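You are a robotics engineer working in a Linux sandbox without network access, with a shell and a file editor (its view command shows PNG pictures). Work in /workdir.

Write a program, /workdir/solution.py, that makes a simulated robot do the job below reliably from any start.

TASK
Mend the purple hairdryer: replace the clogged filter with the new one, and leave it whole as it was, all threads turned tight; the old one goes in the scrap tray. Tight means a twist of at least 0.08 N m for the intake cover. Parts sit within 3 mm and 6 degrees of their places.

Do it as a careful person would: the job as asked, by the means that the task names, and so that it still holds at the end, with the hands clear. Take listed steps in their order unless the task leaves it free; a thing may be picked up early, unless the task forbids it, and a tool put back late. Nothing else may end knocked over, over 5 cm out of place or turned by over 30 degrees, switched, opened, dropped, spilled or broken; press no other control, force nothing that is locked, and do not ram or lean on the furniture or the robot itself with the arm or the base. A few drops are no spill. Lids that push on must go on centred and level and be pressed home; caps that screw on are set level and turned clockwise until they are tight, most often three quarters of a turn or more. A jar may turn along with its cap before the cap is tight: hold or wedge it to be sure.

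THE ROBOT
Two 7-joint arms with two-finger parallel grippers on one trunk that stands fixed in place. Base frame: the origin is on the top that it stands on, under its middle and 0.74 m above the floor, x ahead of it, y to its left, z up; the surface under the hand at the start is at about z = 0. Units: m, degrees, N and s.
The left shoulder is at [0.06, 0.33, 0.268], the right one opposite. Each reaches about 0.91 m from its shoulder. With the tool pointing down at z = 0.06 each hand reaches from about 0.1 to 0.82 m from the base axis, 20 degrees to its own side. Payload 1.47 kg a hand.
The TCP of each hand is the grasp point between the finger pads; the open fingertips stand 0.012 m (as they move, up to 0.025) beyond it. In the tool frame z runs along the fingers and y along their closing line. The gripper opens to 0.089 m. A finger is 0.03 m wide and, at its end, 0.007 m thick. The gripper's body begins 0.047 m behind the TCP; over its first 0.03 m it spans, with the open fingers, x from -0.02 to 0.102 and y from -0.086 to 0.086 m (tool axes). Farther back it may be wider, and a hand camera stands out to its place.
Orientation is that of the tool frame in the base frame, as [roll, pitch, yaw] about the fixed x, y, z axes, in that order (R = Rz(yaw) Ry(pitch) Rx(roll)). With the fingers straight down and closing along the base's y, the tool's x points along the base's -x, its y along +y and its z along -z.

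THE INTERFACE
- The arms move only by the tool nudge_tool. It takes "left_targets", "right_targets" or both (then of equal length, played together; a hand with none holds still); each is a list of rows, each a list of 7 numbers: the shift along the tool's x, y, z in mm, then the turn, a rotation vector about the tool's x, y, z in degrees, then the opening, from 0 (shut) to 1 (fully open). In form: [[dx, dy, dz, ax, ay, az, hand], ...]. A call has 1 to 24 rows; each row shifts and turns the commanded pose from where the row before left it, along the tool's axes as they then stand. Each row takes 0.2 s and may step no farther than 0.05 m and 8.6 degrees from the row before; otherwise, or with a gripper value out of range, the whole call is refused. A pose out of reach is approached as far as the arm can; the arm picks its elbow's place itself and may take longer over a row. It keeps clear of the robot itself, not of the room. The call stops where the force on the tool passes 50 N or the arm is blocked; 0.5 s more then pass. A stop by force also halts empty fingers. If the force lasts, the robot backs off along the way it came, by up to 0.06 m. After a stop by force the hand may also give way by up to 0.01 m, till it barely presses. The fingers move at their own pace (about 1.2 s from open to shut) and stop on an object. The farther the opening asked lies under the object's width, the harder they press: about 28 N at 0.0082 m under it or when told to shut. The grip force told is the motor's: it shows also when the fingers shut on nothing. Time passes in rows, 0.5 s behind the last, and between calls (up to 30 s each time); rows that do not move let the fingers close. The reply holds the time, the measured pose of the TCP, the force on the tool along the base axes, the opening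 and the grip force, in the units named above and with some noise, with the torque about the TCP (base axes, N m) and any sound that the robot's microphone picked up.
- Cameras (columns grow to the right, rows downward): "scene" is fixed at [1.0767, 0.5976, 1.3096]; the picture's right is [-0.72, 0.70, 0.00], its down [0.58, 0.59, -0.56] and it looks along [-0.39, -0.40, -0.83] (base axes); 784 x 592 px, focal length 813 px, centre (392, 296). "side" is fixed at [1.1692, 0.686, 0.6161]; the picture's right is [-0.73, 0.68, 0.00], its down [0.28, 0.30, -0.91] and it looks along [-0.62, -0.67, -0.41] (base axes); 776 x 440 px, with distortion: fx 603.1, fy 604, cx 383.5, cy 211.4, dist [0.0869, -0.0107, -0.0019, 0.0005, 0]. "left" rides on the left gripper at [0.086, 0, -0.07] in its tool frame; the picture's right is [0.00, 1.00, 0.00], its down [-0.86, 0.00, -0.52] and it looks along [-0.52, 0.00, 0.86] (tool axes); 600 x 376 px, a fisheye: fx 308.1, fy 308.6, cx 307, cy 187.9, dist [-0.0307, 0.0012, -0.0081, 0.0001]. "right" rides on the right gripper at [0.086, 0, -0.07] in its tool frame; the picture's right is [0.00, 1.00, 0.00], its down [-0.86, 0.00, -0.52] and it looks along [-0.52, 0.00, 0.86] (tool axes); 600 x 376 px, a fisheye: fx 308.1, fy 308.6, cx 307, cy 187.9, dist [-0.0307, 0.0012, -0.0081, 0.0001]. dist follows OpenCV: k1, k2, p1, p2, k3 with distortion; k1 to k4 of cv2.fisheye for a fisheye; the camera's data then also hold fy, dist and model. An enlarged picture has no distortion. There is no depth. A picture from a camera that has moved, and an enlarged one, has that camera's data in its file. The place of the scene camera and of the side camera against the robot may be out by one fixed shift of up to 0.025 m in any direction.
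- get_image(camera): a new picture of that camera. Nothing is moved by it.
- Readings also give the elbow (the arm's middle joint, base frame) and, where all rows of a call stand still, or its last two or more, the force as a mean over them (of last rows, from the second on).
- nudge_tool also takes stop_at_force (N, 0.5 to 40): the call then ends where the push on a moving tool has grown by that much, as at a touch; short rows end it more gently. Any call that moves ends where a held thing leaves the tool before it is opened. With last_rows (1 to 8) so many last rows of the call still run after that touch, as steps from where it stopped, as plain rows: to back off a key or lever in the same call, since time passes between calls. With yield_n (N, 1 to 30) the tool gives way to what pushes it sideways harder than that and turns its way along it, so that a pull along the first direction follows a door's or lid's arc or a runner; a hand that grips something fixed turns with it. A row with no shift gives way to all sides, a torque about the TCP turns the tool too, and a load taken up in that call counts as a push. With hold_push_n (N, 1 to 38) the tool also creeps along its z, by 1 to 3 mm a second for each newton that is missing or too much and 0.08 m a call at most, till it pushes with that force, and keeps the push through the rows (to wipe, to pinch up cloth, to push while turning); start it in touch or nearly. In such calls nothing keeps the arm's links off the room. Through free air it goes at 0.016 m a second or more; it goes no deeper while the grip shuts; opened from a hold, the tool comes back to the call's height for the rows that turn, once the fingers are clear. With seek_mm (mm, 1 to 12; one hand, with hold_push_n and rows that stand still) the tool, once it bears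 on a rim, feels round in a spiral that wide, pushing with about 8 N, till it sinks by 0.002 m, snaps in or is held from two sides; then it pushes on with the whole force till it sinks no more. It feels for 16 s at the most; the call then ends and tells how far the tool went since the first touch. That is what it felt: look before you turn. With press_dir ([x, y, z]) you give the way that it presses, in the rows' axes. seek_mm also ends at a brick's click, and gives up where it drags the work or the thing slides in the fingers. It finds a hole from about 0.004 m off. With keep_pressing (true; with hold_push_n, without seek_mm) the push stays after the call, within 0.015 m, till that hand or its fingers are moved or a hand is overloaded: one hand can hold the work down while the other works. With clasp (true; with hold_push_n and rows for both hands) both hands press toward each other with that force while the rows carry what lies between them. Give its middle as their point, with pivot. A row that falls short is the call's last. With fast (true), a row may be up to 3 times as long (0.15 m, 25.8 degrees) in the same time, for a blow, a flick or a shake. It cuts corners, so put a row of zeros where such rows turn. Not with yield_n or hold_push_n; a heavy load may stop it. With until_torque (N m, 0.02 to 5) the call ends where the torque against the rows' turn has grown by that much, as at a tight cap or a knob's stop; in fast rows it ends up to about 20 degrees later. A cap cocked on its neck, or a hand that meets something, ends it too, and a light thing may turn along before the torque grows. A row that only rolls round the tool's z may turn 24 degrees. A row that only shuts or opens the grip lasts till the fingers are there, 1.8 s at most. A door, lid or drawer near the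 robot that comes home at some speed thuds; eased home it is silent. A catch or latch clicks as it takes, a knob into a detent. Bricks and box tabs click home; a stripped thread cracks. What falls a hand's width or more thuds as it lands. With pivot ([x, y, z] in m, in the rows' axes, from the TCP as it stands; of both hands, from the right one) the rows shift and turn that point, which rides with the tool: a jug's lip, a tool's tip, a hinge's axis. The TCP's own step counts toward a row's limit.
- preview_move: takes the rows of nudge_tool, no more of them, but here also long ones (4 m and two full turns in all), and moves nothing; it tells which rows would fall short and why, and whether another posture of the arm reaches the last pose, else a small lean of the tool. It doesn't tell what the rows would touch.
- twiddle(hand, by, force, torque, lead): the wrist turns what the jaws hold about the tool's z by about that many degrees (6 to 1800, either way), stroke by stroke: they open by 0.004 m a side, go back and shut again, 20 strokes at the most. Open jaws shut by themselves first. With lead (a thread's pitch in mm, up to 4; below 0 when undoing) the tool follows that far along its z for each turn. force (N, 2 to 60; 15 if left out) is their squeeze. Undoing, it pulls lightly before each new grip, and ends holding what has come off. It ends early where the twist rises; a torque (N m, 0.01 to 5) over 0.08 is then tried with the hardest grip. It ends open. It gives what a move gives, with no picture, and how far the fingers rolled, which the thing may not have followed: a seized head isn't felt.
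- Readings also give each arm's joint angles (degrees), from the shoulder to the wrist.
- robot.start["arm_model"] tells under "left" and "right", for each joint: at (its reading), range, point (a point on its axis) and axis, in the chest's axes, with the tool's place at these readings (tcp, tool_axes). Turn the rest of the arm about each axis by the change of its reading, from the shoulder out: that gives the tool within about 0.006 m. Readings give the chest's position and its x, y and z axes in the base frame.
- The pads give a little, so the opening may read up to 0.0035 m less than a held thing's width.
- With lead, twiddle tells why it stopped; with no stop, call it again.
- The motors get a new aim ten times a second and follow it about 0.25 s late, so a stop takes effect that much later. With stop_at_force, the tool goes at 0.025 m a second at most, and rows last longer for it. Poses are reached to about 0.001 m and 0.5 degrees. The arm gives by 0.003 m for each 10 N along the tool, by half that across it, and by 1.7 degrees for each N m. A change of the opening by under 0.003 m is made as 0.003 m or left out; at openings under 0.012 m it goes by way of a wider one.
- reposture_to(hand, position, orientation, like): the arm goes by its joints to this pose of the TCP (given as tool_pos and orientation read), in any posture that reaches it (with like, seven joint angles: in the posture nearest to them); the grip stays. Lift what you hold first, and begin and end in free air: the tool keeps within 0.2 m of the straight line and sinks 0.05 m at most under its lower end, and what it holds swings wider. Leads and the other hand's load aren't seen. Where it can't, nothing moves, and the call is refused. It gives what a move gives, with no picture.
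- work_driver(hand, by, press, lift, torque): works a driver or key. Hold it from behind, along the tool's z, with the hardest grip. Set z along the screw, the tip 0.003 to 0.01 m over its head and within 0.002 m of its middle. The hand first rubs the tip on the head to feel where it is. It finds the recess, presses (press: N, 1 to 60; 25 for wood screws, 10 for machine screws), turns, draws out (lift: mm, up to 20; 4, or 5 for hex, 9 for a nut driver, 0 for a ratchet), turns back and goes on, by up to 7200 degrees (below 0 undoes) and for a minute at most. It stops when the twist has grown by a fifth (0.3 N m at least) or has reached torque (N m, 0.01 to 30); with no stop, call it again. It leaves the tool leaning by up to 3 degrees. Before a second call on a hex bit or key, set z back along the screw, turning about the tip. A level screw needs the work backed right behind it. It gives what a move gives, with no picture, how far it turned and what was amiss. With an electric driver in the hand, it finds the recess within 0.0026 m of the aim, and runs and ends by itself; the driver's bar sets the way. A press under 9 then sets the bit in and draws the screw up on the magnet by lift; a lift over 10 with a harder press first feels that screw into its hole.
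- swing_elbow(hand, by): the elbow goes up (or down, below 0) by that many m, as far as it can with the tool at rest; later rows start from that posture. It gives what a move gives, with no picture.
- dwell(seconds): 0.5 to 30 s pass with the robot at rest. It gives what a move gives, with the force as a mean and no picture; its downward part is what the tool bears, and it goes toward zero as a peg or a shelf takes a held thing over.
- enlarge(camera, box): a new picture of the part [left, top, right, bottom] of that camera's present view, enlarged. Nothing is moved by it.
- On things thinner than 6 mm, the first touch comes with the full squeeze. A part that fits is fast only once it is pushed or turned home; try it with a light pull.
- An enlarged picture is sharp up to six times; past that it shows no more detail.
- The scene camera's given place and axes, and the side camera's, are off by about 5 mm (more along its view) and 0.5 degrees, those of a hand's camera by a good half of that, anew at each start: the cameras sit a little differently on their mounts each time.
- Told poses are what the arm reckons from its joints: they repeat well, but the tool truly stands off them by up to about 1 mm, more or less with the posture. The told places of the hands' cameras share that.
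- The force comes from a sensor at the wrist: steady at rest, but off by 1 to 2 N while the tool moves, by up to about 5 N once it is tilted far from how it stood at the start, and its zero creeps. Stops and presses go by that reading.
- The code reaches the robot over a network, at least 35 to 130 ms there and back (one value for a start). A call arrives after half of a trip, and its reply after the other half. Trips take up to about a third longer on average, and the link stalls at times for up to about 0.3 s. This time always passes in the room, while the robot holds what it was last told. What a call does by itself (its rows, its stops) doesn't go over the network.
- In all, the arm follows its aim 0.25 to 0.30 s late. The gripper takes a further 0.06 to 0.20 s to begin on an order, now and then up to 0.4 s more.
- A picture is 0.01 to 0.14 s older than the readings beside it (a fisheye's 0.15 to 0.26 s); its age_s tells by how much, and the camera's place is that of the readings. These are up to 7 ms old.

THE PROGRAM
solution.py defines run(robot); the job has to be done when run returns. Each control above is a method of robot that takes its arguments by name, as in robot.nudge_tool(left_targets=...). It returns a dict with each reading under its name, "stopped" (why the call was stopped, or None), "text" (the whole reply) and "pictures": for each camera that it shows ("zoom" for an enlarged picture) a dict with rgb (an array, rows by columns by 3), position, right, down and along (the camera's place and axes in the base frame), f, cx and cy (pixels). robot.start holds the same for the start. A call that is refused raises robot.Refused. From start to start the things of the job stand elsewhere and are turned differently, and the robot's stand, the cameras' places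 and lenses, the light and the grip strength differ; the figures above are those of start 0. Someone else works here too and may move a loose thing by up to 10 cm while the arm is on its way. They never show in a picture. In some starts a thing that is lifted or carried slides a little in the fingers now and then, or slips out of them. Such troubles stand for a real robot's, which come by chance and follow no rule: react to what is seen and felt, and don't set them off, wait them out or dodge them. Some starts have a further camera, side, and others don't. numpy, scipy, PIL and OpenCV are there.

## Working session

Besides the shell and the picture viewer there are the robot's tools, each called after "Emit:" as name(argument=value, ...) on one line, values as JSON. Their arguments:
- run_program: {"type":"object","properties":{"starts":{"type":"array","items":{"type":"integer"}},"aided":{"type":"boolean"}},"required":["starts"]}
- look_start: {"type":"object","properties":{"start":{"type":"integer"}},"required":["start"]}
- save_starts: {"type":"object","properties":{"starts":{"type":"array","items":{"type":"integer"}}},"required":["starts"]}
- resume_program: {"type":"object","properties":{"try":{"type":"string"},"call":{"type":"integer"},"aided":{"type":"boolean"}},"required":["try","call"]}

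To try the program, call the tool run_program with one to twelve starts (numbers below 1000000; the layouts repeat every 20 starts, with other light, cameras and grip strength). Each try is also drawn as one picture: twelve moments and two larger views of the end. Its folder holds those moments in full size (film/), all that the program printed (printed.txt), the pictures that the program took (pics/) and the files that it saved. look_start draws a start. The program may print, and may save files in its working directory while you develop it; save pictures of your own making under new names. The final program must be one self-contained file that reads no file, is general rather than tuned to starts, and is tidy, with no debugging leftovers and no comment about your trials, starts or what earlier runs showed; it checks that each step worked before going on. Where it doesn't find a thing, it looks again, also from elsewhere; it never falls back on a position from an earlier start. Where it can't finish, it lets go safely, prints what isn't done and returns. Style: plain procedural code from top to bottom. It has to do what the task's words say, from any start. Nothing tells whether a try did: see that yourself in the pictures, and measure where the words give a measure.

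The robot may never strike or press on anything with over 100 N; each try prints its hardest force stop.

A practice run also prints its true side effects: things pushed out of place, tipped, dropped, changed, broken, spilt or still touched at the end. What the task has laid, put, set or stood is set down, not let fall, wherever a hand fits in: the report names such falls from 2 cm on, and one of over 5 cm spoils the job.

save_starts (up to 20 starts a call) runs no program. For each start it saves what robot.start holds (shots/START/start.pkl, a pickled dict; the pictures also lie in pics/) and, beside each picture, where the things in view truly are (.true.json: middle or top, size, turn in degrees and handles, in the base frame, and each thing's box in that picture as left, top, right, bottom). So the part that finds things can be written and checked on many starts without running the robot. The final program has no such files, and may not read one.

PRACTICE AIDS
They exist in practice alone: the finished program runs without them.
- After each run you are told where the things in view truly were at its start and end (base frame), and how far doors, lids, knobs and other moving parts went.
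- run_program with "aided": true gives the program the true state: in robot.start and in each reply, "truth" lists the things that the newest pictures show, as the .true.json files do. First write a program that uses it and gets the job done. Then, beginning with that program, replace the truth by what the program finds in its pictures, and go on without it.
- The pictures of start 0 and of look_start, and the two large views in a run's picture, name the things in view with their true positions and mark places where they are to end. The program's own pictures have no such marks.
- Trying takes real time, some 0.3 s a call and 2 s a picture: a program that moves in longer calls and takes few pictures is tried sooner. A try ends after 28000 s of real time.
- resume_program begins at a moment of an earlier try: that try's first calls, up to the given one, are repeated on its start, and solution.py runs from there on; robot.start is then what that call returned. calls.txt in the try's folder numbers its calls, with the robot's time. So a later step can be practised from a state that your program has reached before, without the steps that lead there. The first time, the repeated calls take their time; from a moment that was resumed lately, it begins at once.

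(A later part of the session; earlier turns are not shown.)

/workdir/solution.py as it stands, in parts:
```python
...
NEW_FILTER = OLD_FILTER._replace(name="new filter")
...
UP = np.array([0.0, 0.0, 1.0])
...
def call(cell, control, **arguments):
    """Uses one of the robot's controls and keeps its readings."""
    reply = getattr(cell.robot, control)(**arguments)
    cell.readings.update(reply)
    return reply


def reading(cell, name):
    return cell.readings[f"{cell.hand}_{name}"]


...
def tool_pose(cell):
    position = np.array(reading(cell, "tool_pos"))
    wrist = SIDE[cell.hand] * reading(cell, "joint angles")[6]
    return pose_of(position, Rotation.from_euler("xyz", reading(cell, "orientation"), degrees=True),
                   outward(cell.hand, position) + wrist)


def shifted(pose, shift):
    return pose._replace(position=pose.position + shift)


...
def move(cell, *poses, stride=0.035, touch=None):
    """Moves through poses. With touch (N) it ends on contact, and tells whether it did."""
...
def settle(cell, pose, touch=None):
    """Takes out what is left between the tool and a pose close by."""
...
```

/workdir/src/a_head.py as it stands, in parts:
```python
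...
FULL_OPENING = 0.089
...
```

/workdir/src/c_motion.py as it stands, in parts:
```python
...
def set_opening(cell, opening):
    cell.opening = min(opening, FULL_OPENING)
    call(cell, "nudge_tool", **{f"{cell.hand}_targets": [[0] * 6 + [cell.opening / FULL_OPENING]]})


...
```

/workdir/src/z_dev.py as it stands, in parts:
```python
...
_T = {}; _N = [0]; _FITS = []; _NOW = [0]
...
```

Emit:
run_program(starts=[0,4], aided=true)

```text
start 0: the program ran to its end; ended at 423 s after 269 calls; force stops 0; side effects: none; picture: runs/015_start0/film.png
truly, at the start (base frame, m): new filter middle [0.694, 0.079, 0.021], turned 180.0 degrees; intake cover middle [0.553, 0.064, 0.173], turned 180.0 degrees; scrap top [0.149, 0.096, 0.004], turned 154.0 degrees; purple hairdryer middle [0.491, 0.064, 0.093], turned 180.0 degrees; dryer holder middle [0.509, 0.064, 0.07], turned -180.0 degrees; dryer service board middle [0.584, -0.031, 0.004], turned -180.0 degrees; scrap tray middle [0.149, 0.096, 0.012], turned 154.0 degrees
truly, at the end (base frame, m): new filter middle [0.553, 0.064, 0.169], turned 177.0 degrees; intake cover middle [0.553, 0.064, 0.173], turned 157.0 degrees; clogged filter middle [0.152, 0.096, 0.017], turned 138.0 degrees; scrap top [0.149, 0.096, 0.004], turned 154.0 degrees
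 T [553, 256, 6] tilt 0 err [0.7 0.8 0.4] 0.1s
    205 310s lint screen [553.4 256.5  12.5] tilt 0.2 n 90 q 0.99 T [553, 256, 6] tilt 0 err [0.4 0.5 0.5] 0.1s
    211 318s new filter [555.1  65.3 184.5] tilt 0.7 n 131 q 0.34 T [553, 64, 169] tilt 0 err [2.1 1.3 2.5] 0.6s
    212 318s lint screen [553.9  64.6 279.5] tilt 0.3 n 70 q 0.64 T [553, 64, 272] tilt 0 err [0.9 0.6 0.5] 0.5s
    215 321s lint screen [553.7  65.4 199.9] tilt 0.4 n 90 q 0.99 T [553, 65, 193] tilt 0 err [ 0.7  0.4 -0.1] 0.1s
    lowered lint screen [553.9  64.8 185.2] None
    222 331s lint screen [554.7  64.9 185.4] tilt 0.2 n 90 q 0.99 T [554, 65, 178] tilt 0 err [ 0.7 -0.1  1.4] 0.2s
Done: put back the lint screen
    225 334s intake cover [447.  -75.2  42. ] tilt 0.5 n 90 q 1.00 T [445, -75, 24] tilt 0 err [ 2.  -0.2  1. ] 0.1s
    228 336s intake cover [446.2 -75.2  41.2] tilt 0.3 n 90 q 1.00 T [445, -75, 24] tilt 0 err [ 1.2 -0.2  0.2] 0.1s
    232 341s intake cover [446.  -75.3  40.9] tilt 0.2 n 90 q 1.00 T [445, -75, 24] tilt 0 err [ 1.  -0.3 -0.1] 0.1s
    240 352s lint screen [554.3  64.8 184.9] tilt 0.5 n 89 q 0.97 T [554, 65, 178] tilt 0 err [ 0.3 -0.2  0.9] 0.1s
    241 352s intake cover [553.4  63.9 299.1] tilt 0.5 n 90 q 1.00 T [553, 64, 282] tilt 0 err [ 0.4 -0.1  1.1] 0.1s
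    244 354s intake cover [553.7  65.1 221.9] tilt 0.3 n 90 q 1.00 T [553, 65, 205] tilt 0 err [ 0.7  0.1 -0.1] 0.1s
    # 247 nudge_tool left [0.5539, 0.0653, 0.19] F [-0.2, -0.4, 0.5] T [0.03, 0.0, -0.01] w 0.0565 ['TOUCH']
    lowered intake cover [553.9  64.8 189.6] 4.5
    252 366s intake cover [553.6  65.1 194.3] tilt 0.6 n 90 q 1.00 T [553, 65, 177] tilt 0 err [0.6 0.1 0.3] 0.2s
Done: put back the intake cover
    255 368s intake cover [553.5  65.2 194.4] tilt 0.5 n 90 q 1.00 T [553, 65, 177] tilt 0 err [0.5 0.2 0.4] 0.2s
    258 369s intake cover [553.2  64.9 193.9] tilt 0.6 n 90 q 1.00 T [553, 65, 177] tilt 0 err [ 0.2 -0.1 -0.1] 0.1s
    262 374s intake cover [553.1  64.7 194. ] tilt 0.6 n 90 q 1.00 T [553, 65, 177] tilt 0 err [ 0.1 -0.3  0. ] 0.1s
    # 263 twiddle left [0.553, 0.064, 0.1852] F [0.2, 0.1, 0.2] T [-0.01, 0.03, -0.01] w 0.0695 ['fingers rolled: 534.0', 'strokes: 5', 'stopped: the twist at the wrist rose to the torque asked for']
    268 418s intake cover [552.6  63.8 190.6] tilt 0.4 n 90 q 1.00 T [553, 64, 173] tilt 0 err [-0.4 -0.2  1.6] 0.2s
Done: tighten the intake cover
....................................................................................................

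start 4: the program ran to its end; ended at 408 s after 315 calls; force stops 0; side effects: none; picture: runs/015_start4/film.png
truly, at the start (base frame, m): new filter middle [0.511, -0.187, 0.021], turned 135.0 degrees; intake cover middle [0.401, -0.098, 0.173], turned 135.0 degrees; scrap top [0.087, 0.121, 0.004], turned 118.0 degrees; purple hairdryer middle [0.358, -0.055, 0.093], turned 135.0 degrees; dryer holder middle [0.37, -0.067, 0.07], turned 135.0 degrees; dryer service board middle [0.356, -0.187, 0.004], turned 135.0 degrees
truly, at the end (base frame, m): new filter middle [0.185, -0.055, 0.021], turned -162.0 degrees; lint screen middle [0.457, -0.294, 0.014], turned 106.0 degrees; intake cover middle [0.345, -0.229, 0.024], turned -29.0 degrees; clogged filter middle [0.087, 0.121, 0.017], turned -172.0 degrees; scrap top [0.087, 0.121, 0.004], turned 118.0 degrees; dryer leaflet middle [0.326, -0.537, 0.133], turned 135.0 degrees
nudge_tool right [0.4006, -0.0976, 0.205] F [0.4, 0.1, 0.4] T [-0.03, 0.05, -0.01] w 0.0392 ['TOUCH']
    lowered new filter [401.  -99.1 181.5] 10.5
  trying again: the new filter caught 10 mm above its seat
    273 360s fan hub [399.8 -99.5 153.4] tilt 0.4 n 90 q 0.99 T [357, -55, 93] tilt 0 0.1s
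    274 360s new filter [ 401.2 -100.   256.3] tilt 0.7 n 266 q 0.51 T [400, -99, 244] tilt 0 err [ 1.2 -1.  -0.7] 0.6s
    277 362s new filter [400.1 -99.1 198.3] tilt 0.8 n 259 q 0.49 T [399, -99, 186] tilt 0 err [ 1.1 -0.1 -0.7] 0.6s
    # 281 nudge_tool right [0.4004, -0.0981, 0.2047] F [0.4, 0.1, 0.5] T [0.02, 0.02, 0.01] w 0.0392 ['TOUCH']
    lowered new filter [400.8 -99.2 181.5] 9.9
  trying again: the new filter caught 10 mm above its seat
    285 370s fan hub [399.9 -99.6 153.3] tilt 0.2 n 90 q 0.99 T [357, -55, 93] tilt 0 0.1s
    286 370s new filter [ 401.  -100.1  257. ] tilt 0.8 n 261 q 0.48 T [400, -99, 245] tilt 1 err [ 1.  -1.1 -1. ] 0.5s
    289 372s new filter [400.6 -99.  198.2] tilt 0.5 n 258 q 0.48 T [400, -98, 186] tilt 0 err [ 0.6 -1.  -0.8] 0.6s
    # 293 nudge_tool right [0.4013, -0.0976, 0.2026] F [0.5, 0.2, 0.7] T [-0.03, 0.02, -0.02] w 0.0392 ['TOUCH']
    lowered new filter [400.9 -99.3 181.5] 7.8
  trying again: the new filter caught 8 mm above its seat
    297 382s fan hub [400.1 -99.5 153.7] tilt 0.2 n 90 q 0.99 T [357, -55, 93] tilt 0 0.1s
    298 382s new filter [ 401.1 -100.1  256.4] tilt 0.8 n 262 q 0.49 T [400, -99, 244] tilt 1 err [ 1.1 -1.1 -0.6] 0.6s
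    301 384s new filter [400.8 -99.3 197.9] tilt 0.6 n 257 q 0.49 T [400, -99, 185] tilt 0 err [ 0.8 -0.3 -0.1] 0.6s
    # 302 nudge_tool right [0.4008, -0.0981, 0.2049] F [0.0, -0.1, 0.3] T [0.0, 0.03, -0.02] w 0.0392 ['TOUCH']
    lowered new filter [400.9 -99.2 181.5] 10.2
  trying again: the new filter caught 10 mm above its seat
Stopped, because too many attempts have failed.
    307 392s new filter [185.3 -55.5 257. ] tilt 0.6 n 253 q 0.48 T [185, -55, 245] tilt 0 err [ 0.3 -0.5 -1. ] 0.6s
    310 396s new filter [183.6 -55.1  44.1] tilt 0.7 n 262 q 0.52 T [183, -55, 32] tilt 0 err [ 0.6 -0.1 -0.9] 0.6s
    # 312 nudge_tool right [0.185, -0.0543, 0.0468] F [0.2, 0.3, 0.2] T [-0.06, 0.03, -0.01] w 0.0392 ['TOUCH']
    lowered new filter [184.9 -55.2  30. ] 3.4
Not done: put in the new filter; put back the lint screen; put back the intake cover; tighten the intake cover
....................................................................................................
```

```bash
cd /workdir; cut -c1-175 runs/015_start4/printed.txt | head -120
```

```text
    10 18s intake cover [ 400.2 -100.6  187.8] tilt 0.7 n 90 q 1.00 T [401, -98, 173] tilt 0 err [-0.8 -2.6 -1.2] 0.2s
    14 26s intake cover [401.2 -96.8 190.8] tilt 0.3 n 90 q 1.00 T [401, -98, 173] tilt 0 err [0.2 1.2 1.8] 0.2s
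    # 16 nudge_tool left [0.4019, -0.097, 0.2132] F [-0.3, 0.1, 0.7] T [-0.01, 0.0, 0.0] w 0.0 ['TOUCH']
    20 38s intake cover [401.2 -98.1 190.2] tilt 0.6 n 90 q 1.00 T [401, -98, 173] tilt 0 err [ 0.2 -0.1  1.2] 0.1s
    23 42s intake cover [401.3 -97.3 190.4] tilt 0.5 n 90 q 1.00 T [401, -98, 173] tilt 0 err [0.3 0.7 1.4] 0.1s
    26 46s intake cover [400.6 -97.4 190.4] tilt 0.1 n 90 q 1.00 T [401, -98, 173] tilt 0 err [-0.4  0.6  1.4] 0.1s
    29 50s intake cover [400.3 -98.5 190.1] tilt 0.5 n 90 q 1.00 T [401, -98, 173] tilt 0 err [-0.7 -0.5  1.1] 0.2s
    cal left [400.8 -97.8 188.2] [ 0.3 -0.9  1.5] [0.2 0.  0. ] handle 135.0
    33 58s intake cover [ 400.4 -100.4  187.6] tilt 0.8 n 90 q 1.00 T [401, -98, 173] tilt 0 err [-0.6 -2.4 -1.4] 0.2s
    # 35 nudge_tool right [0.4002, -0.1004, 0.213] F [-0.2, 0.1, 0.5] T [-0.04, 0.0, -0.01] w 0.0 ['TOUCH']
    39 69s intake cover [401.1 -96.9 187.5] tilt 0.5 n 90 q 1.00 T [401, -98, 173] tilt 0 err [ 0.1  1.1 -1.5] 0.2s
    42 73s intake cover [399.3 -99.3 187.2] tilt 0.6 n 90 q 1.00 T [401, -98, 173] tilt 0 err [-1.7 -1.3 -1.8] 0.1s
    45 77s intake cover [ 400.9 -101.2  187.2] tilt 0.6 n 90 q 1.00 T [401, -98, 173] tilt 0 err [-0.1 -3.2 -1.8] 0.1s
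    48 80s intake cover [402.5 -98.8 187.4] tilt 0.2 n 90 q 1.00 T [401, -98, 173] tilt 0 err [ 1.5 -0.8 -1.6] 0.2s
    cal right [401. -99. 188.] [-0.  -2.4 -1.3] [-0.4 -0.2 -0.1] handle 130.0
    54 84s new filter [ 511.3 -187.5   35.5] tilt 0.2 n 225 q 0.50 T [511, -187, 21] tilt 0 err [ 0.3 -0.5  1.5] 0.8s
    # preview right hand would fall short: row 4 (row 4: the arm would meet the other arm; short by 0.026 m and 3.0 degrees; no clear posture reaches the last pose 
Done: find the dryer, the new filter and the tray
    64 95s intake cover [401.2 -98.7 188. ] tilt 0.5 n 90 q 1.00 T [401, -98, 173] tilt 0 err [ 0.2 -0.7 -1. ] 0.2s
    67 96s intake cover [401.1 -98.8 187.9] tilt 0.5 n 90 q 1.00 T [401, -98, 173] tilt 0 err [ 0.1 -0.8 -1.1] 0.1s
    71 101s intake cover [400.8 -99.  187.9] tilt 0.6 n 90 q 1.00 T [401, -98, 173] tilt 0 err [-0.2 -1.  -1.1] 0.2s
    # 72 twiddle right [0.4014, -0.0983, 0.1941] F [-0.1, 0.1, -0.6] T [-0.01, -0.01, -0.01] w 0.0567 ['fingers rolled: -630.0', 'strokes: 5', 'stopped: it has come off its th
    78 156s intake cover [ 345.1 -231.7  273.3] tilt 0.8 n 83 q 0.82 T [345, -230, 258] tilt 1 err [ 0.1 -1.7 -1.7] 0.1s
    81 159s intake cover [ 345.7 -230.6   50.6] tilt 0.7 n 90 q 1.00 T [346, -230, 35] tilt 1 err [-0.3 -0.6 -1.4] 0.1s
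    # 85 nudge_tool right [0.3457, -0.2298, 0.0367] F [-0.1, -0.1, 0.6] T [-0.03, 0.02, 0.0] w 0.0567 ['TOUCH']
    lowered intake cover [ 345.  -231.    36.5] 3.5
    90 170s intake cover [ 345.9 -230.5   39.8] tilt 0.1 n 90 q 1.00 T [345, -229, 24] tilt 0 err [ 0.9 -1.5 -1.2] 0.1s
Done: unscrew the intake cover
    93 173s lint screen [401.  -98.6 183.6] tilt 0.6 n 88 q 0.96 T [401, -98, 178] tilt 0 err [-0.  -0.6 -0.4] 0.2s
    96 175s lint screen [401.2 -98.7 183.3] tilt 0.7 n 90 q 0.99 T [401, -98, 178] tilt 0 err [ 0.2 -0.7 -0.7] 0.1s
    100 180s lint screen [401. -99. 183.] tilt 0.5 n 90 q 0.99 T [401, -98, 178] tilt 0 err [-0. -1. -1.] 0.1s
    109 189s lint screen [ 456.5 -294.4  257.2] tilt 0.1 n 90 q 0.99 T [456, -294, 252] tilt 0 err [ 0.5 -0.4 -0.8] 0.1s
    112 192s lint screen [ 456.7 -294.8   30.5] tilt 0.5 n 90 q 0.99 T [457, -294, 25] tilt 0 err [-0.3 -0.8 -0.5] 0.1s
    # 113 nudge_tool right [0.4574, -0.2957, 0.0314] F [-0.2, 0.3, 0.4] T [-0.05, -0.03, 0.0] w 0.0451 ['TOUCH']
    lowered lint screen [ 457.  -295.    16.3] 2.7
    118 200s lint screen [ 457.7 -294.9   20.9] tilt 0.9 n 85 q 0.93 T [457, -294, 14] tilt 0 err [ 0.7 -0.9  0.9] 0.2s
Done: lift off the lint screen
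    121 204s clogged filter [400.3 -98.2 182.9] tilt 0.2 n 218 q 0.93 T [401, -98, 169] tilt 0 err [-0.7 -0.2  0.9] 0.2s
    124 205s clogged filter [400.3 -98.  182.3] tilt 0.4 n 216 q 0.91 T [401, -98, 169] tilt 0 err [-0.7 -0.   0.3] 0.1s
    128 210s clogged filter [400.2 -98.4 181.6] tilt 0.5 n 217 q 0.93 T [401, -98, 169] tilt 0 err [-0.8 -0.4 -0.4] 0.1s
    137 220s clogged filter [ 88.1 120.7 256.5] tilt 1.0 n 282 q 0.83 T [89, 122, 244] tilt 1 err [-0.9 -1.3 -1.5] 0.2s
    140 223s clogged filter [ 87.  119.3  59.6] tilt 1.3 n 283 q 0.84 T [88, 120, 47] tilt 1 err [-1.  -0.7 -1.4] 0.2s
    # 145 nudge_tool right [0.0875, 0.1213, 0.0429] F [0.0, 0.1, -0.4] T [0.0, 0.0, -0.01] w 0.0385 ['TOUCH']
    lowered clogged filter [ 86. 120.  30.] -0.5
    150 238s clogged filter [ 87.1 120.7  30.6] tilt 0.6 n 270 q 0.83 T [87, 121, 17] tilt 0 err [ 0.1 -0.3  0.6] 0.3s
Done: lay the clogged filter in the scrap tray
    156 244s new filter [ 511.4 -187.6   34.9] tilt 0.1 n 225 q 0.49 T [511, -187, 21] tilt 0 err [ 0.4 -0.6  0.9] 0.6s
    159 250s new filter [ 512.  -188.6   33.8] tilt 0.2 n 262 q 0.64 T [511, -187, 21] tilt 0 err [ 1.  -1.6 -0.2] 0.5s
    163 255s new filter [ 512.1 -188.1   33.4] tilt 0.3 n 250 q 0.54 T [511, -187, 21] tilt 0 err [ 1.1 -1.1 -0.6] 0.5s
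    169 264s fan hub [400.6 -99.6 153.1] tilt 0.2 n 90 q 0.99 T [357, -55, 93] tilt 0 0.1s
    170 264s new filter [401.5 -99.8 256.2] tilt 0.5 n 261 q 0.50 T [401, -99, 244] tilt 0 err [ 0.5 -0.8 -0.8] 0.7s
    173 266s new filter [401.3 -99.3 197.2] tilt 0.9 n 267 q 0.50 T [401, -99, 185] tilt 1 err [ 0.3 -0.3 -0.8] 0.7s
    # 177 nudge_tool right [0.4017, -0.0979, 0.203] F [0.0, 0.5, 0.0] T [-0.07, 0.03, -0.02] w 0.0392 ['TOUCH']
    lowered new filter [401.7 -99.2 181.5] 7.9
  trying again: the new filter caught 8 mm above its seat
    181 275s fan hub [399.7 -99.8 153.2] tilt 0.5 n 90 q 0.99 T [357, -55, 93] tilt 0 0.1s
    182 275s new filter [402.1 -99.6 257. ] tilt 0.6 n 260 q 0.48 T [401, -99, 245] tilt 0 err [ 1.1 -0.6 -1. ] 0.6s
    185 278s new filter [400.4 -99.7 197.8] tilt 0.9 n 267 q 0.52 T [400, -99, 185] tilt 1 err [ 0.4 -0.7 -1.2] 0.7s
    # 189 nudge_tool right [0.4008, -0.0981, 0.2029] F [-0.4, 0.6, 0.7] T [-0.04, -0.07, -0.01] w 0.0392 ['TOUCH']
    lowered new filter [400.8 -99.4 181.5] 8.2
  trying again: the new filter caught 8 mm above its seat
    193 286s fan hub [400.1 -99.7 153.6] tilt 0.0 n 90 q 0.99 T [357, -55, 93] tilt 0 0.1s
    194 286s new filter [ 401.1 -100.5  256.8] tilt 0.5 n 260 q 0.49 T [400, -100, 244] tilt 0 err [ 1.1 -0.5 -1.2] 0.5s
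    197 289s new filter [400.6 -99.9 197.1] tilt 0.8 n 263 q 0.50 T [400, -99, 185] tilt 1 err [ 0.6 -0.9 -0.9] 0.6s
    # 201 nudge_tool right [0.4004, -0.0976, 0.2044] F [0.5, 0.1, -0.8] T [0.0, 0.03, -0.03] w 0.0392 ['TOUCH']
    lowered new filter [400.9 -99.4 181.5] 9.5
  trying again: the new filter caught 9 mm above its seat
    205 297s fan hub [399.6 -99.7 153.8] tilt 0.1 n 90 q 0.99 T [357, -55, 93] tilt 0 0.1s
    206 297s new filter [ 400.4 -100.1  256.9] tilt 0.5 n 257 q 0.47 T [400, -99, 244] tilt 0 err [ 0.4 -1.1 -1.1] 0.6s
    209 300s new filter [400.6 -99.8 196.7] tilt 0.7 n 264 q 0.52 T [400, -99, 184] tilt 1 err [ 0.6 -0.8 -1.3] 0.6s
    # 213 nudge_tool right [0.4005, -0.0984, 0.2042] F [0.3, 0.2, -1.9] T [-0.04, 0.02, -0.02] w 0.0392 ['TOUCH']
    lowered new filter [400.4 -99.4 181.5] 9.2
  trying again: the new filter caught 9 mm above its seat
    217 308s fan hub [399.7 -99.7 153.1] tilt 0.4 n 90 q 0.99 T [357, -55, 93] tilt 0 0.1s
    218 308s new filter [ 400.8 -100.4  257. ] tilt 0.9 n 262 q 0.51 T [400, -100, 245] tilt 1 err [ 0.8 -0.4 -1. ] 0.6s
    221 310s new filter [400.4 -99.9 197.2] tilt 0.7 n 259 q 0.50 T [400, -99, 185] tilt 0 err [ 0.4 -0.9 -0.8] 0.7s
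    # 224 nudge_tool right [0.401, -0.0979, 0.2028] F [-0.2, 0.2, 0.3] T [0.01, -0.02, -0.01] w 0.0392 ['TOUCH']
    lowered new filter [400.9 -99.3 181.5] 8.2
  trying again: the new filter caught 8 mm above its seat
    228 318s fan hub [400.  -99.7 153.5] tilt 0.6 n 90 q 0.99 T [357, -55, 93] tilt 0 0.1s
    229 318s new filter [ 400.8 -100.2  256.3] tilt 0.7 n 262 q 0.48 T [400, -100, 244] tilt 1 err [ 0.8 -0.2 -0.7] 0.6s
    232 321s new filter [400.6 -99.  197.8] tilt 0.2 n 255 q 0.49 T [400, -98, 185] tilt 0 err [ 0.6 -1.  -0.2] 0.6s
    # 236 nudge_tool right [0.4007, -0.0988, 0.2047] F [0.3, 0.7, 0.1] T [-0.08, 0.03, -0.01] w 0.0392 ['TOUCH']
    lowered new filter [401.  -99.4 181.5] 9.8
  trying again: the new filter caught 10 mm above its seat
    240 329s fan hub [399.9 -99.6 153.9] tilt 0.2 n 90 q 0.99 T [357, -55, 93] tilt 0 0.2s
    241 329s new filter [ 401.4 -100.4  256.7] tilt 0.8 n 264 q 0.52 T [401, -100, 244] tilt 0 err [ 0.4 -0.4 -0.3] 0.5s
    244 332s new filter [400.8 -99.1 197.2] tilt 0.5 n 259 q 0.52 T [400, -98, 185] tilt 0 err [ 0.8 -1.1 -0.8] 0.7s
    # 245 nudge_tool right [0.4011, -0.0977, 0.2036] F [0.2, 0.4, -1.2] T [-0.06, -0.01, -0.01] w 0.0392 ['TOUCH']
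    lowered new filter [400.6 -99.3 181.5] 8.9
  trying again: the new filter caught 9 mm above its seat
    249 338s fan hub [ 399.7 -100.2  153.9] tilt 0.5 n 90 q 0.99 T [357, -55, 93] tilt 0 0.1s
    250 338s new filter [ 401.2 -100.4  256.3] tilt 0.5 n 259 q 0.49 T [400, -100, 244] tilt 0 err [ 1.2 -0.4 -0.7] 0.6s
    253 340s new filter [ 399.7 -100.2  197.2] tilt 1.0 n 262 q 0.50 T [399, -100, 185] tilt 1 err [ 0.7 -0.2 -0.8] 0.7s
    # 257 nudge_tool right [0.4008, -0.0991, 0.2051] F [-0.1, 0.5, 0.3] T [-0.03, 0.0, -0.01] w 0.0392 ['TOUCH']
    lowered new filter [ 400.4 -100.   181.5] 10.1
  trying again: the new filter caught 10 mm above its seat
    261 349s fan hub [399.9 -99.4 153.3] tilt 0.2 n 90 q 0.99 T [357, -55, 93] tilt 0 0.1s
    262 349s new filter [ 400.6 -100.4  256.1] tilt 0.7 n 259 q 0.47 T [400, -100, 244] tilt 1 err [ 0.6 -0.4 -0.9] 0.5s
    265 351s new filter [401.  -99.4 198.1] tilt 0.9 n 255 q 0.48 T [400, -99, 186] tilt 1 err [ 1.  -0.4 -0.9] 0.8s
    # 269 nudge_tool right [0.4006, -0.0976, 0.205] F [0.4, 0.1, 0.4] T [-0.03, 0.05, -0.01] w 0.0392 ['TOUCH']
    lowered new filter [401.  -99.1 181.5] 10.5
  trying again: the new filter caught 10 mm above its seat
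    273 360s fan hub [399.8 -99.5 153.4] tilt 0.4 n 90 q 0.99 T [357, -55, 93] tilt 0 0.1s
    274 360s new filter [ 401.2 -100.   256.3] tilt 0.7 n 266 q 0.51 T [400, -99, 244] tilt 0 err [ 1.2 -1.  -0.7] 0.6s
    277 362s new filter [400.1 -99.1 198.3] tilt 0.8 n 259 q 0.49 T [399, -99, 186] tilt 0 err [ 1.1 -0.1 -0.7] 0.6s
    # 281 nudge_tool right [0.4004, -0.0981, 0.2047] F [0.4, 0.1, 0.5] T [0.02, 0.02, 0.01] w 0.0392 ['TOUCH']
    lowered new filter [400.8 -99.2 181.5] 9.9
  trying again: the new filter caught 10 mm above its seat
    285 370s fan hub [399.9 -99.6 153.3] tilt 0.2 n 90 q 0.99 T [357, -55, 93] tilt 0 0.1s
    286 370s new filter [ 401.  -100.1  257. ] tilt 0.8 n 261 q 0.48 T [400, -99, 245] tilt 1 err [ 1.  -1.1 -1. ] 0.5s
    289 372s new filter [400.6 -99.  198.2] tilt 0.5 n 258 q 0.48 T [400, -98, 186] tilt 0 err [ 0.6 -1.  -0.8] 0.6s
    # 293 nudge_tool right [0.4013, -0.0976, 0.2026] F [0.5, 0.2, 0.7] T [-0.03, 0.02, -0.02] w 0.0392 ['TOUCH']
    lowered new filter [400.9 -99.3 181.5] 7.8
  trying again: the new filter caught 8 mm above its seat
    297 382s fan hub [400.1 -99.5 153.7] tilt 0.2 n 90 q 0.99 T [357, -55, 93] tilt 0 0.1s
    298 382s new filter [ 401.1 -100.1  256.4] tilt 0.8 n 262 q 0.49 T [400, -99, 244] tilt 1 err [ 1.1 -1.1 -0.6] 0.6s
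    301 384s new filter [400.8 -99.3 197.9] tilt 0.6 n 257 q 0.49 T [400, -99, 185] tilt 0 err [ 0.8 -0.3 -0.1] 0.6s
    # 302 nudge_tool right [0.4008, -0.0981, 0.2049] F [0.0, -0.1, 0.3] T [0.0, 0.03, -0.02] w 0.0392 ['TOUCH']
    lowered new filter [400.9 -99.2 181.5] 10.2
```

```bash
cd /workdir; sed -n 166,180p runs/015_start4/calls.txt | cut -c1-150; grep -n -E "new filter|fan hub" runs/015_start0/printed.txt | cut -c1-150; ls runs/015_start4/pics | sed -n '95,125p' | tr '\n' ' '
```

```text
166 261.6 s nudge_tool
167 261.7 s preview_move
168 263.9 s nudge_tool
169 263.9 s enlarge
170 264.2 s enlarge
171 264.9 s preview_move
172 266.3 s nudge_tool
173 266.4 s enlarge
174 267.9 s nudge_tool
175 268.7 s nudge_tool
176 269.4 s nudge_tool
177 272.0 s nudge_tool
178 273.9 s nudge_tool
179 274.0 s preview_move
180 275.2 s nudge_tool
16:    54 84s new filter [695.6  80.4  37.7] tilt 0.4 n 176 q 0.38 T [694, 79, 21] tilt 0 err [1.6 1.4 3.7] 0.9s
17:Done: find the dryer, the new filter and the tray
46:    153 246s new filter [696.2  80.3  38.2] tilt 0.7 n 169 q 0.36 T [694, 79, 21] tilt 0 err [2.2 1.3 4.2] 0.7s
47:    156 250s new filter [695.3  79.5  35.8] tilt 0.2 n 231 q 0.55 T [694, 79, 21] tilt 0 err [1.3 0.5 1.8] 0.5s
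48:    160 255s new filter [695.2  79.4  34.9] tilt 0.2 n 252 q 0.56 T [694, 79, 21] tilt 0 err [1.2 0.4 0.9] 0.5s
51:    170 267s new filter [697.2  80.2  37.5] tilt 0.3 n 160 q 0.35 T [695, 79, 21] tilt 0 err [2.2 1.2 3.5] 0.7s
52:    173 271s new filter [696.3  80.   35.8] tilt 0.3 n 245 q 0.57 T [695, 79, 21] tilt 0 err [1.3 1.  1.8] 0.5s
53:    177 276s new filter [696.3  79.6  35.2] tilt 0.3 n 256 q 0.58 T [695, 79, 21] tilt 0 err [1.3 0.6 1.2] 0.6s
54:    185 287s fan hub [553.   64.3 155. ] tilt 0.4 n 90 q 0.99 T [491, 64, 93] tilt 0 0.1s
55:    186 287s new filter [553.5  64.1 255.2] tilt 0.7 n 264 q 0.56 T [553, 64, 241] tilt 1 err [0.5 0.1 1.2] 0.6s
56:    189 290s new filter [553.7  64.9 199.5] tilt 0.5 n 260 q 0.54 T [553, 64, 186] tilt 0 err [0.7 0.9 0.5] 0.7s
57:    lowered new filter [553.9  64.8 183.1] None
58:    195 299s new filter [554.8  65.4 184.6] tilt 1.0 n 128 q 0.33 T [553, 64, 169] tilt 0 err [1.8 1.4 2.6] 0.6s
59:Done: put in the new filter
63:    211 318s new filter [555.1  65.3 184.5] tilt 0.7 n 131 q 0.34 T [553, 64, 169] tilt 0 err [2.1 1.3 2.5] 0.6s
137_zoom.json 137_zoom.png 140_zoom.json 140_zoom.png 143_zoom.json 143_zoom.png 148_zoom.json 148_zoom.png 156_right.json 156_right.png 157_zoom.json 157_zoom.png 161_zoom.json 161_zoom.png 172_zoom.json 172_zoom.png 175_right.json 175_right.png 178_zoom.json 178_zoom.png 182_zoom.json 182_zoom.png 186_zoom.json 186_zoom.png 193_zoom.json 193_zoom.png 194_zoom.json 194_zoom.png 197_zoom.json 197_zoom.png 205_zoom.json 
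```

```bash
cd /workdir; cat > ex.sh <<'E'
#!/bin/bash
# usage: ex.sh file  -> solution.py = library + dev hooks + experiment
cd /workdir; cat src/[a-y]_*.py src/z_dev.py $1 > solution.py; python3 -m py_compile solution.py
E
chmod +x ex.sh; cat > e1.py <<'E'
def _run(robot):
    cell = SimpleNamespace(robot=robot, readings=dict(robot.start), hand="right", opening=0.034, held=NEW_FILTER)
    call(cell,'dwell',seconds=0.5)
    p0 = tool_pose(cell); print(p0)
    for dx,dy in [(0,0),(0,1.5),(0,3),(0,-1.5),(1.5,0),(-1.5,0),(-1.5,1.5),(1.5,1.5)]:
        p = shifted(p0, np.array([dx,dy,0])/1000)
        move(cell, p); settle(cell,p)
        call(cell,'dwell',seconds=0.5); f0=np.array(reading(cell,'ft_force'))
        t = move(cell, shifted(p,-0.016*UP), stride=0.0012, touch=3)
        call(cell,'dwell',seconds=0.5)
        r = robot.enlarge(camera='right', box=[200,120,420,340])
        x=_T['new filter']
        print('OFF',dx,dy,t, 1000*tool_pose(cell).position, np.array(reading(cell,'ft_force'))-f0, x['centre'], x['foot_top_z'], x['tilt'])
        move(cell, shifted(tool_pose(cell), (p0.position[2]-tool_pose(cell).position[2])*UP))
E
./ex.sh e1.py
```

```text
(no output)
```

Emit:
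resume_program(try="runs/015_start4", call=173, aided=true)

```text
start 4: the program ran to its end; ended at 332 s after 58 calls; force stops 0; side effects: dr filter is still touched; picture: runs/016_start4/film.png
truly, at the start (base frame, m): new filter middle [0.511, -0.187, 0.021], turned 135.0 degrees; intake cover middle [0.401, -0.098, 0.173], turned 135.0 degrees; scrap top [0.087, 0.121, 0.004], turned 118.0 degrees; purple hairdryer middle [0.358, -0.055, 0.093], turned 135.0 degrees; dryer holder middle [0.37, -0.067, 0.07], turned 135.0 degrees; dryer service board middle [0.356, -0.187, 0.004], turned 135.0 degrees
truly, at the end (base frame, m): new filter middle [0.402, -0.098, 0.185], turned 152.0 degrees; lint screen middle [0.457, -0.294, 0.014], turned 106.0 degrees; intake cover middle [0.345, -0.229, 0.024], turned -29.0 degrees; clogged filter middle [0.087, 0.121, 0.017], turned -172.0 degrees; scrap top [0.087, 0.121, 0.004], turned 118.0 degrees; purple hairdryer middle [0.357, -0.055, 0.093], turned 135.0 degrees; dryer holder middle [0.37, -0.067, 0.07], turned 135.0 degrees; dryer service board middle [0.356, -0.187, 0.004], turned 135.0 degrees; scrap tray middle [0.087, 0.121, 0.012], turned 118.0 degrees
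Pose(position=array([ 0.4, -0.1,  0.2]), yaw=19.199738199947614, axis=array([-0.,  0.,  1.]))
    # 4 nudge_tool right [0.4019, -0.0981, 0.2024] F [-0.2, 0.6, 0.1] T [-0.05, 0.03, -0.02] w 0.0392 ['TOUCH']
OFF 0 0 True [402.  -98.  202.4] [-0.7  0.3 -0.3] [0.401, -0.099, 0.176] [0.163, 0.19] 1
    # 13 nudge_tool right [0.4015, -0.0973, 0.2041] F [0.0, 0.1, -0.2] T [-0.02, 0.0, -0.02] w 0.0392 ['TOUCH']
OFF 0 1.5 True [401.5 -97.2 204.1] [-0.3 -1.   0.2] [0.401, -0.098, 0.178] [0.165, 0.192] 1
    # 19 nudge_tool right [0.4018, -0.0963, 0.2061] F [0.2, -0.4, -0.3] T [-0.06, 0.03, -0.01] w 0.0392 ['TOUCH']
OFF 0 3 True [401.8 -96.  206.3] [-0.5 -0.2 -0.1] [0.401, -0.096, 0.18] [0.167, 0.194] 1
    # 28 nudge_tool right [0.4018, -0.0994, 0.2048] F [0.2, 0.4, 0.0] T [-0.02, 0.04, -0.01] w 0.0392 ['TOUCH']
OFF 0 -1.5 True [401.9 -99.4 204.8] [-0.1  0.1  0.2] [0.401, -0.1, 0.179] [0.166, 0.192] 1
    # 35 nudge_tool right [0.4028, -0.0979, 0.2047] F [-0.3, 0.2, 0.6] T [-0.04, 0.02, -0.01] w 0.0392 ['TOUCH']
OFF 1.5 0 True [402.9 -97.9 204.8] [-1.1 -0.2  0.2] [0.402, -0.098, 0.179] [0.166, 0.192] 1
    # 42 nudge_tool right [0.3999, -0.0987, 0.2032] F [0.8, 0.4, -2.5] T [-0.08, 0.07, 0.0] w 0.0392 ['TOUCH']
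OFF -1.5 0 True [399.9 -98.7 203.3] [ 0.9  0.5 -2.7] [0.399, -0.099, 0.177] [0.164, 0.191] 1
    # 48 nudge_tool right [0.4006, -0.0967, 0.2057] F [0.3, -0.2, 0.1] T [-0.07, 0.04, -0.01] w 0.0392 ['TOUCH']
OFF -1.5 1.5 True [399.7 -96.8 206.2] [ 1.7 -0.8  1.1] [0.399, -0.097, 0.18] [0.167, 0.194] 1
    # 55 nudge_tool right [0.4023, -0.0971, 0.2046] F [-0.2, 0.2, 0.4] T [-0.05, 0.01, 0.0] w 0.0392 ['TOUCH']
OFF 1.5 1.5 True [402.4 -97.  204.6] [-1.  -0.4  0.3] [0.402, -0.097, 0.179] [0.165, 0.192] 1
....................................................................................................
```

```bash
cd /workdir; cat > e1.py <<'E'
def _run(robot):
    cell = SimpleNamespace(robot=robot, readings=dict(robot.start), hand="right", opening=0.034, held=NEW_FILTER)
    call(cell,'dwell',seconds=0.5)
    p0 = tool_pose(cell); g=cell.opening/FULL_OPENING
    def tell(tag,r):
        robot.enlarge(camera='right', box=[200,120,420,340]); x=_T['new filter']; d=_T['purple hairdryer']
        print('OFF',tag, 1000*tool_pose(cell).position, r['right_ft_force'], x['centre'], x['foot_top_z'], x['tilt'], d['centre'], d['tilt'], r['time_s'], [l[:200] for l in r['text'].split('\n') if not l.startswith(('left', 'right', 'time_s', 'chest', 'truth'))])
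    for mode in ('yield','seek','plain'):
      for dx,dy in [(0,0),(0,1.5),(-1.5,0),(2,-2)]:
        p = shifted(p0, np.array([dx,dy,0])/1000)
        move(cell, p); settle(cell,p)
        if mode=='yield': r=call(cell,'nudge_tool',right_targets=[[0,0,1,0,0,0,g]]*17, yield_n=1.5, stop_at_force=12)
        if mode=='plain': r=call(cell,'nudge_tool',right_targets=[[0,0,1,0,0,0,g]]*17, stop_at_force=12)
        if mode=='seek': r=call(cell,'nudge_tool',right_targets=[[0,0,0,0,0,0,g]]*4, hold_push_n=8, seek_mm=3)
        tell((mode,dx,dy),r)
        move(cell, shifted(tool_pose(cell), (p0.position[2]-tool_pose(cell).position[2])*UP))
        tell('   up',call(cell,'dwell',seconds=0.5))
E
./ex.sh e1.py
```

```text
(no output)
```

Emit:
resume_program(try="runs/015_start4", call=173, aided=true)

```text
start 4: the program ran to its end; ended at 427 s after 95 calls; force stops 0; side effects: dr filter is still touched; picture: runs/017_start4/film.png
truly, at the start (base frame, m): new filter middle [0.511, -0.187, 0.021], turned 135.0 degrees; intake cover middle [0.401, -0.098, 0.173], turned 135.0 degrees; scrap top [0.087, 0.121, 0.004], turned 118.0 degrees; purple hairdryer middle [0.358, -0.055, 0.093], turned 135.0 degrees; dryer holder middle [0.37, -0.067, 0.07], turned 135.0 degrees; dryer service board middle [0.356, -0.187, 0.004], turned 135.0 degrees
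truly, at the end (base frame, m): new filter middle [0.403, -0.101, 0.185], turned 151.0 degrees; lint screen middle [0.457, -0.294, 0.014], turned 106.0 degrees; intake cover middle [0.346, -0.23, 0.024], turned -29.0 degrees; clogged filter middle [0.087, 0.121, 0.017], turned -172.0 degrees; scrap top [0.087, 0.121, 0.004], turned 118.0 degrees; purple hairdryer middle [0.359, -0.056, 0.103], turned 135.0 degrees; dryer holder middle [0.37, -0.067, 0.07], turned 135.0 degrees; dryer service board middle [0.356, -0.187, 0.004], turned 135.0 degrees; scrap tray middle [0.087, 0.121, 0.012], turned 118.0 degrees
, 0.103] 3 353.0 []
OFF ('seek', -1.5, 0) [403.3 -98.7 194.4] [-0.1, 1.4, 0.3] [0.403, -0.099, 0.169] [0.156, 0.182] 0 [0.358, -0.055, 0.093] 0 372.5 ['the right tool went since the first touch: [0.0021, -0.0007, -0.0016]']
OFF    up [403.3 -98.9 209. ] [0.0, 0.3, -0.1] [0.403, -0.099, 0.184] [0.17, 0.197] 0 [0.358, -0.054, 0.093] 0 374.8 []
    # 57 nudge_tool right [0.4036, -0.0982, 0.1997] F [-0.1, 0.5, 0.7] T [-0.06, 0.03, -0.01] w 0.0392 ['the right tool went since the first touch: [-0.0006, 0.0018, -0.0064]', 'stopped in row 4 (right hand): it sank and bears again, or is held from two sides; the commanded pose is now the measured one']
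OFF ('seek', 2, -2) [403.6 -98.2 199.7] [-0.1, 0.5, 0.7] [0.403, -0.099, 0.175] [0.161, 0.188] 1 [0.358, -0.055, 0.093] 0 382.3 ['the right tool went since the first touch: [-0.0006, 0.0018, -0.0064]', 'stopped in row 4 (right hand): it sank and bears again, or is held from two sides; the commanded pose is now the measured one']
OFF    up [403.6 -98.1 211. ] [0.1, 0.1, 0.1] [0.403, -0.099, 0.186] [0.172, 0.199] 1 [0.358, -0.054, 0.093] 0 384.6 []
OFF ('plain', 0, 0) [402.5 -97.6 198.5] [-0.3, -0.7, 7.9] [0.402, -0.098, 0.173] [0.16, 0.187] 1 [0.358, -0.054, 0.093] 0 391.0 []
OFF    up [400.6 -99.  203.9] [-0.5, 1.0, -5.9] [0.4, -0.099, 0.179] [0.166, 0.192] 1 [0.358, -0.055, 0.097] 1 393.4 []
OFF ('plain', 0, 1.5) [403.1 -96.5 199.6] [-1.0, -1.3, 7.2] [0.403, -0.097, 0.175] [0.161, 0.188] 1 [0.358, -0.054, 0.093] 1 402.2 []
OFF    up [401.2 -96.7 204.5] [-0.8, 1.1, -5.1] [0.4, -0.097, 0.179] [0.166, 0.193] 1 [0.358, -0.054, 0.095] 1 404.6 []
OFF ('plain', -1.5, 0) [401.3 -97.6 198. ] [-0.4, -0.3, 9.5] [0.401, -0.098, 0.173] [0.159, 0.186] 1 [0.358, -0.055, 0.093] 0 413.4 []
OFF    up [400.  -98.3 203.9] [-0.9, 0.8, -5.6] [0.4, -0.099, 0.179] [0.165, 0.193] 2 [0.358, -0.055, 0.098] 1 415.7 []
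    # 91 nudge_tool right [0.404, -0.1001, 0.1996] F [-1.7, 1.7, -4.0] T [0.08, 0.07, -0.02] w 0.0392 ['TOUCH']
OFF ('plain', 2, -2) [ 404.  -100.1  199.6] [-1.7, 1.7, -4.0] [0.403, -0.101, 0.174] [0.161, 0.188] 1 [0.359, -0.056, 0.093] 0 424.8 ["stopped in row 17 (right hand): the force on the tool changed by as much as was asked; the commanded pose now lies on the row's line, as far along as the tool got"]
OFF    up [ 404.  -100.3  210.3] [-1.1, 1.3, -4.5] [0.403, -0.101, 0.185] [0.172, 0.199] 1 [0.359, -0.056, 0.103] 0 427.2 []
....................................................................................................
```

```bash
cd /workdir; grep OFF runs/017_start4/printed.txt | cut -c1-330
```

```text
OFF ('yield', 0, 0) [402.9 -97.8 198.6] [-1.0, -0.3, 8.3] [0.403, -0.098, 0.173] [0.159, 0.186] 1 [0.358, -0.055, 0.093] 0 272.6 []
OFF    up [400.8 -99.1 203.7] [-1.0, 1.4, -6.2] [0.4, -0.099, 0.178] [0.165, 0.191] 1 [0.358, -0.055, 0.097] 1 274.9 []
OFF ('yield', 0, 1.5) [402.9 -97.  200.3] [-1.3, -0.7, 7.9] [0.403, -0.097, 0.174] [0.161, 0.188] 2 [0.358, -0.054, 0.093] 0 283.8 []
OFF    up [401.9 -98.  203.3] [-1.1, 1.0, -5.8] [0.402, -0.098, 0.177] [0.164, 0.191] 2 [0.358, -0.055, 0.095] 1 286.1 []
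OFF ('yield', -1.5, 0) [402.1 -98.6 200.2] [0.0, 0.5, 6.6] [0.402, -0.099, 0.174] [0.161, 0.188] 1 [0.358, -0.055, 0.093] 0 292.5 []
OFF    up [401.4 -99.5 203.7] [-0.9, 1.3, -5.1] [0.401, -0.1, 0.178] [0.164, 0.192] 2 [0.358, -0.055, 0.095] 1 294.9 []
OFF ('yield', 2, -2) [402.6 -99.1 198.6] [-1.7, 0.6, 8.1] [0.402, -0.099, 0.173] [0.158, 0.187] 3 [0.358, -0.055, 0.093] 0 303.8 []
OFF    up [400.9 -99.9 203.7] [-0.9, 1.2, -6.2] [0.401, -0.1, 0.178] [0.163, 0.192] 3 [0.358, -0.055, 0.097] 1 306.1 []
OFF ('seek', 0, 0) [403.6 -98.4 194.1] [-2.1, 1.9, 7.7] [0.403, -0.099, 0.169] [0.156, 0.182] 0 [0.358, -0.056, 0.093] 0 326.2 ['the right tool went since the first touch: [0.0008, -0.0005, -0.0052]']
OFF    up [ 401.9 -100.4  203.6] [-1.2, 1.2, -5.4] [0.401, -0.101, 0.178] [0.165, 0.191] 0 [0.359, -0.055, 0.101] 1 328.5 []
OFF ('seek', 0, 1.5) [401.7 -96.5 194.6] [2.3, -4.9, 2.7] [0.401, -0.097, 0.169] [0.156, 0.182] 1 [0.358, -0.054, 0.093] 0 350.7 ['the right tool went since the first touch: [-0.0012, 0.0011, -0.0015]']
OFF    up [399.3 -92.9 208. ] [-1.3, 0.9, -6.3] [0.399, -0.093, 0.183] [0.17, 0.196] 0 [0.357, -0.053, 0.103] 3 353.0 []
OFF ('seek', -1.5, 0) [403.3 -98.7 194.4] [-0.1, 1.4, 0.3] [0.403, -0.099, 0.169] [0.156, 0.182] 0 [0.358, -0.055, 0.093] 0 372.5 ['the right tool went since the first touch: [0.0021, -0.0007, -0.0016]']
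OFF    up [403.3 -98.9 209. ] [0.0, 0.3, -0.1] [0.403, -0.099, 0.184] [0.17, 0.197] 0 [0.358, -0.054, 0.093] 0 374.8 []
OFF ('seek', 2, -2) [403.6 -98.2 199.7] [-0.1, 0.5, 0.7] [0.403, -0.099, 0.175] [0.161, 0.188] 1 [0.358, -0.055, 0.093] 0 382.3 ['the right tool went since the first touch: [-0.0006, 0.0018, -0.0064]', 'stopped in row 4 (right hand): it sank and bears again, or is held from two sides; the commanded pose is now the measured one']
OFF    up [403.6 -98.1 211. ] [0.1, 0.1, 0.1] [0.403, -0.099, 0.186] [0.172, 0.199] 1 [0.358, -0.054, 0.093] 0 384.6 []
OFF ('plain', 0, 0) [402.5 -97.6 198.5] [-0.3, -0.7, 7.9] [0.402, -0.098, 0.173] [0.16, 0.187] 1 [0.358, -0.054, 0.093] 0 391.0 []
OFF    up [400.6 -99.  203.9] [-0.5, 1.0, -5.9] [0.4, -0.099, 0.179] [0.166, 0.192] 1 [0.358, -0.055, 0.097] 1 393.4 []
OFF ('plain', 0, 1.5) [403.1 -96.5 199.6] [-1.0, -1.3, 7.2] [0.403, -0.097, 0.175] [0.161, 0.188] 1 [0.358, -0.054, 0.093] 1 402.2 []
OFF    up [401.2 -96.7 204.5] [-0.8, 1.1, -5.1] [0.4, -0.097, 0.179] [0.166, 0.193] 1 [0.358, -0.054, 0.095] 1 404.6 []
OFF ('plain', -1.5, 0) [401.3 -97.6 198. ] [-0.4, -0.3, 9.5] [0.401, -0.098, 0.173] [0.159, 0.186] 1 [0.358, -0.055, 0.093] 0 413.4 []
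OFF    up [400.  -98.3 203.9] [-0.9, 0.8, -5.6] [0.4, -0.099, 0.179] [0.165, 0.193] 2 [0.358, -0.055, 0.098] 1 415.7 []
OFF ('plain', 2, -2) [ 404.  -100.1  199.6] [-1.7, 1.7, -4.0] [0.403, -0.101, 0.174] [0.161, 0.188] 1 [0.359, -0.056, 0.093] 0 424.8 ["stopped in row 17 (right hand): the force on the tool changed by as much as was asked; the commanded pose now lies on the row's line, as far along as the tool got"]
OFF    up [ 404.  -100.3  210.3] [-1.1, 1.3, -4.5] [0.403, -0.101, 0.185] [0.172, 0.199] 1 [0.359, -0.056, 0.103] 0 427.2 []
```

```bash
cd /workdir; cat > e0.py <<'E'
def mkcell(robot, hand, opening, held=None):
    cell = SimpleNamespace(robot=robot, readings=dict(robot.start), hand=hand, opening=opening, held=held)
    call(cell,'dwell',seconds=0.5); return cell
def tell(cell,tag,name='new filter'):
    r=call(cell,'dwell',seconds=0.5); h=cell.hand
    cell.robot.enlarge(camera=h, box=[200,120,420,340]); x=_T[name]; d=_T['purple hairdryer']
    print('OFF',tag, 1000*tool_pose(cell).position, r[h+'_ft_force'], r[h+'_wrist_torque'], x['centre'], x['foot_top_z'], x['tilt'], d['centre'], d['tilt'], r['time_s'])
E
cat e0.py > e1.py; cat >> e1.py <<'E'
def _run(robot):
    cell = mkcell(robot,'right',0.034); p0 = tool_pose(cell); g=cell.opening/FULL_OPENING
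    tell(cell,'start')
    for i in range(9):
        call(cell,'nudge_tool',right_targets=[[0,0,1,0,0,0,g]]); tell(cell,i)
    set_opening(cell,0.05); tell(cell,'open')
    move(cell, shifted(p0,0.01*UP)); tell(cell,'up')
    set_opening(cell,0.0)
    for i in range(12):
        call(cell,'nudge_tool',right_targets=[[0,0,1.5,0,0,0,0]]); tell(cell,('push',i))
E
./ex.sh e1.py
```

```text
(no output)
```

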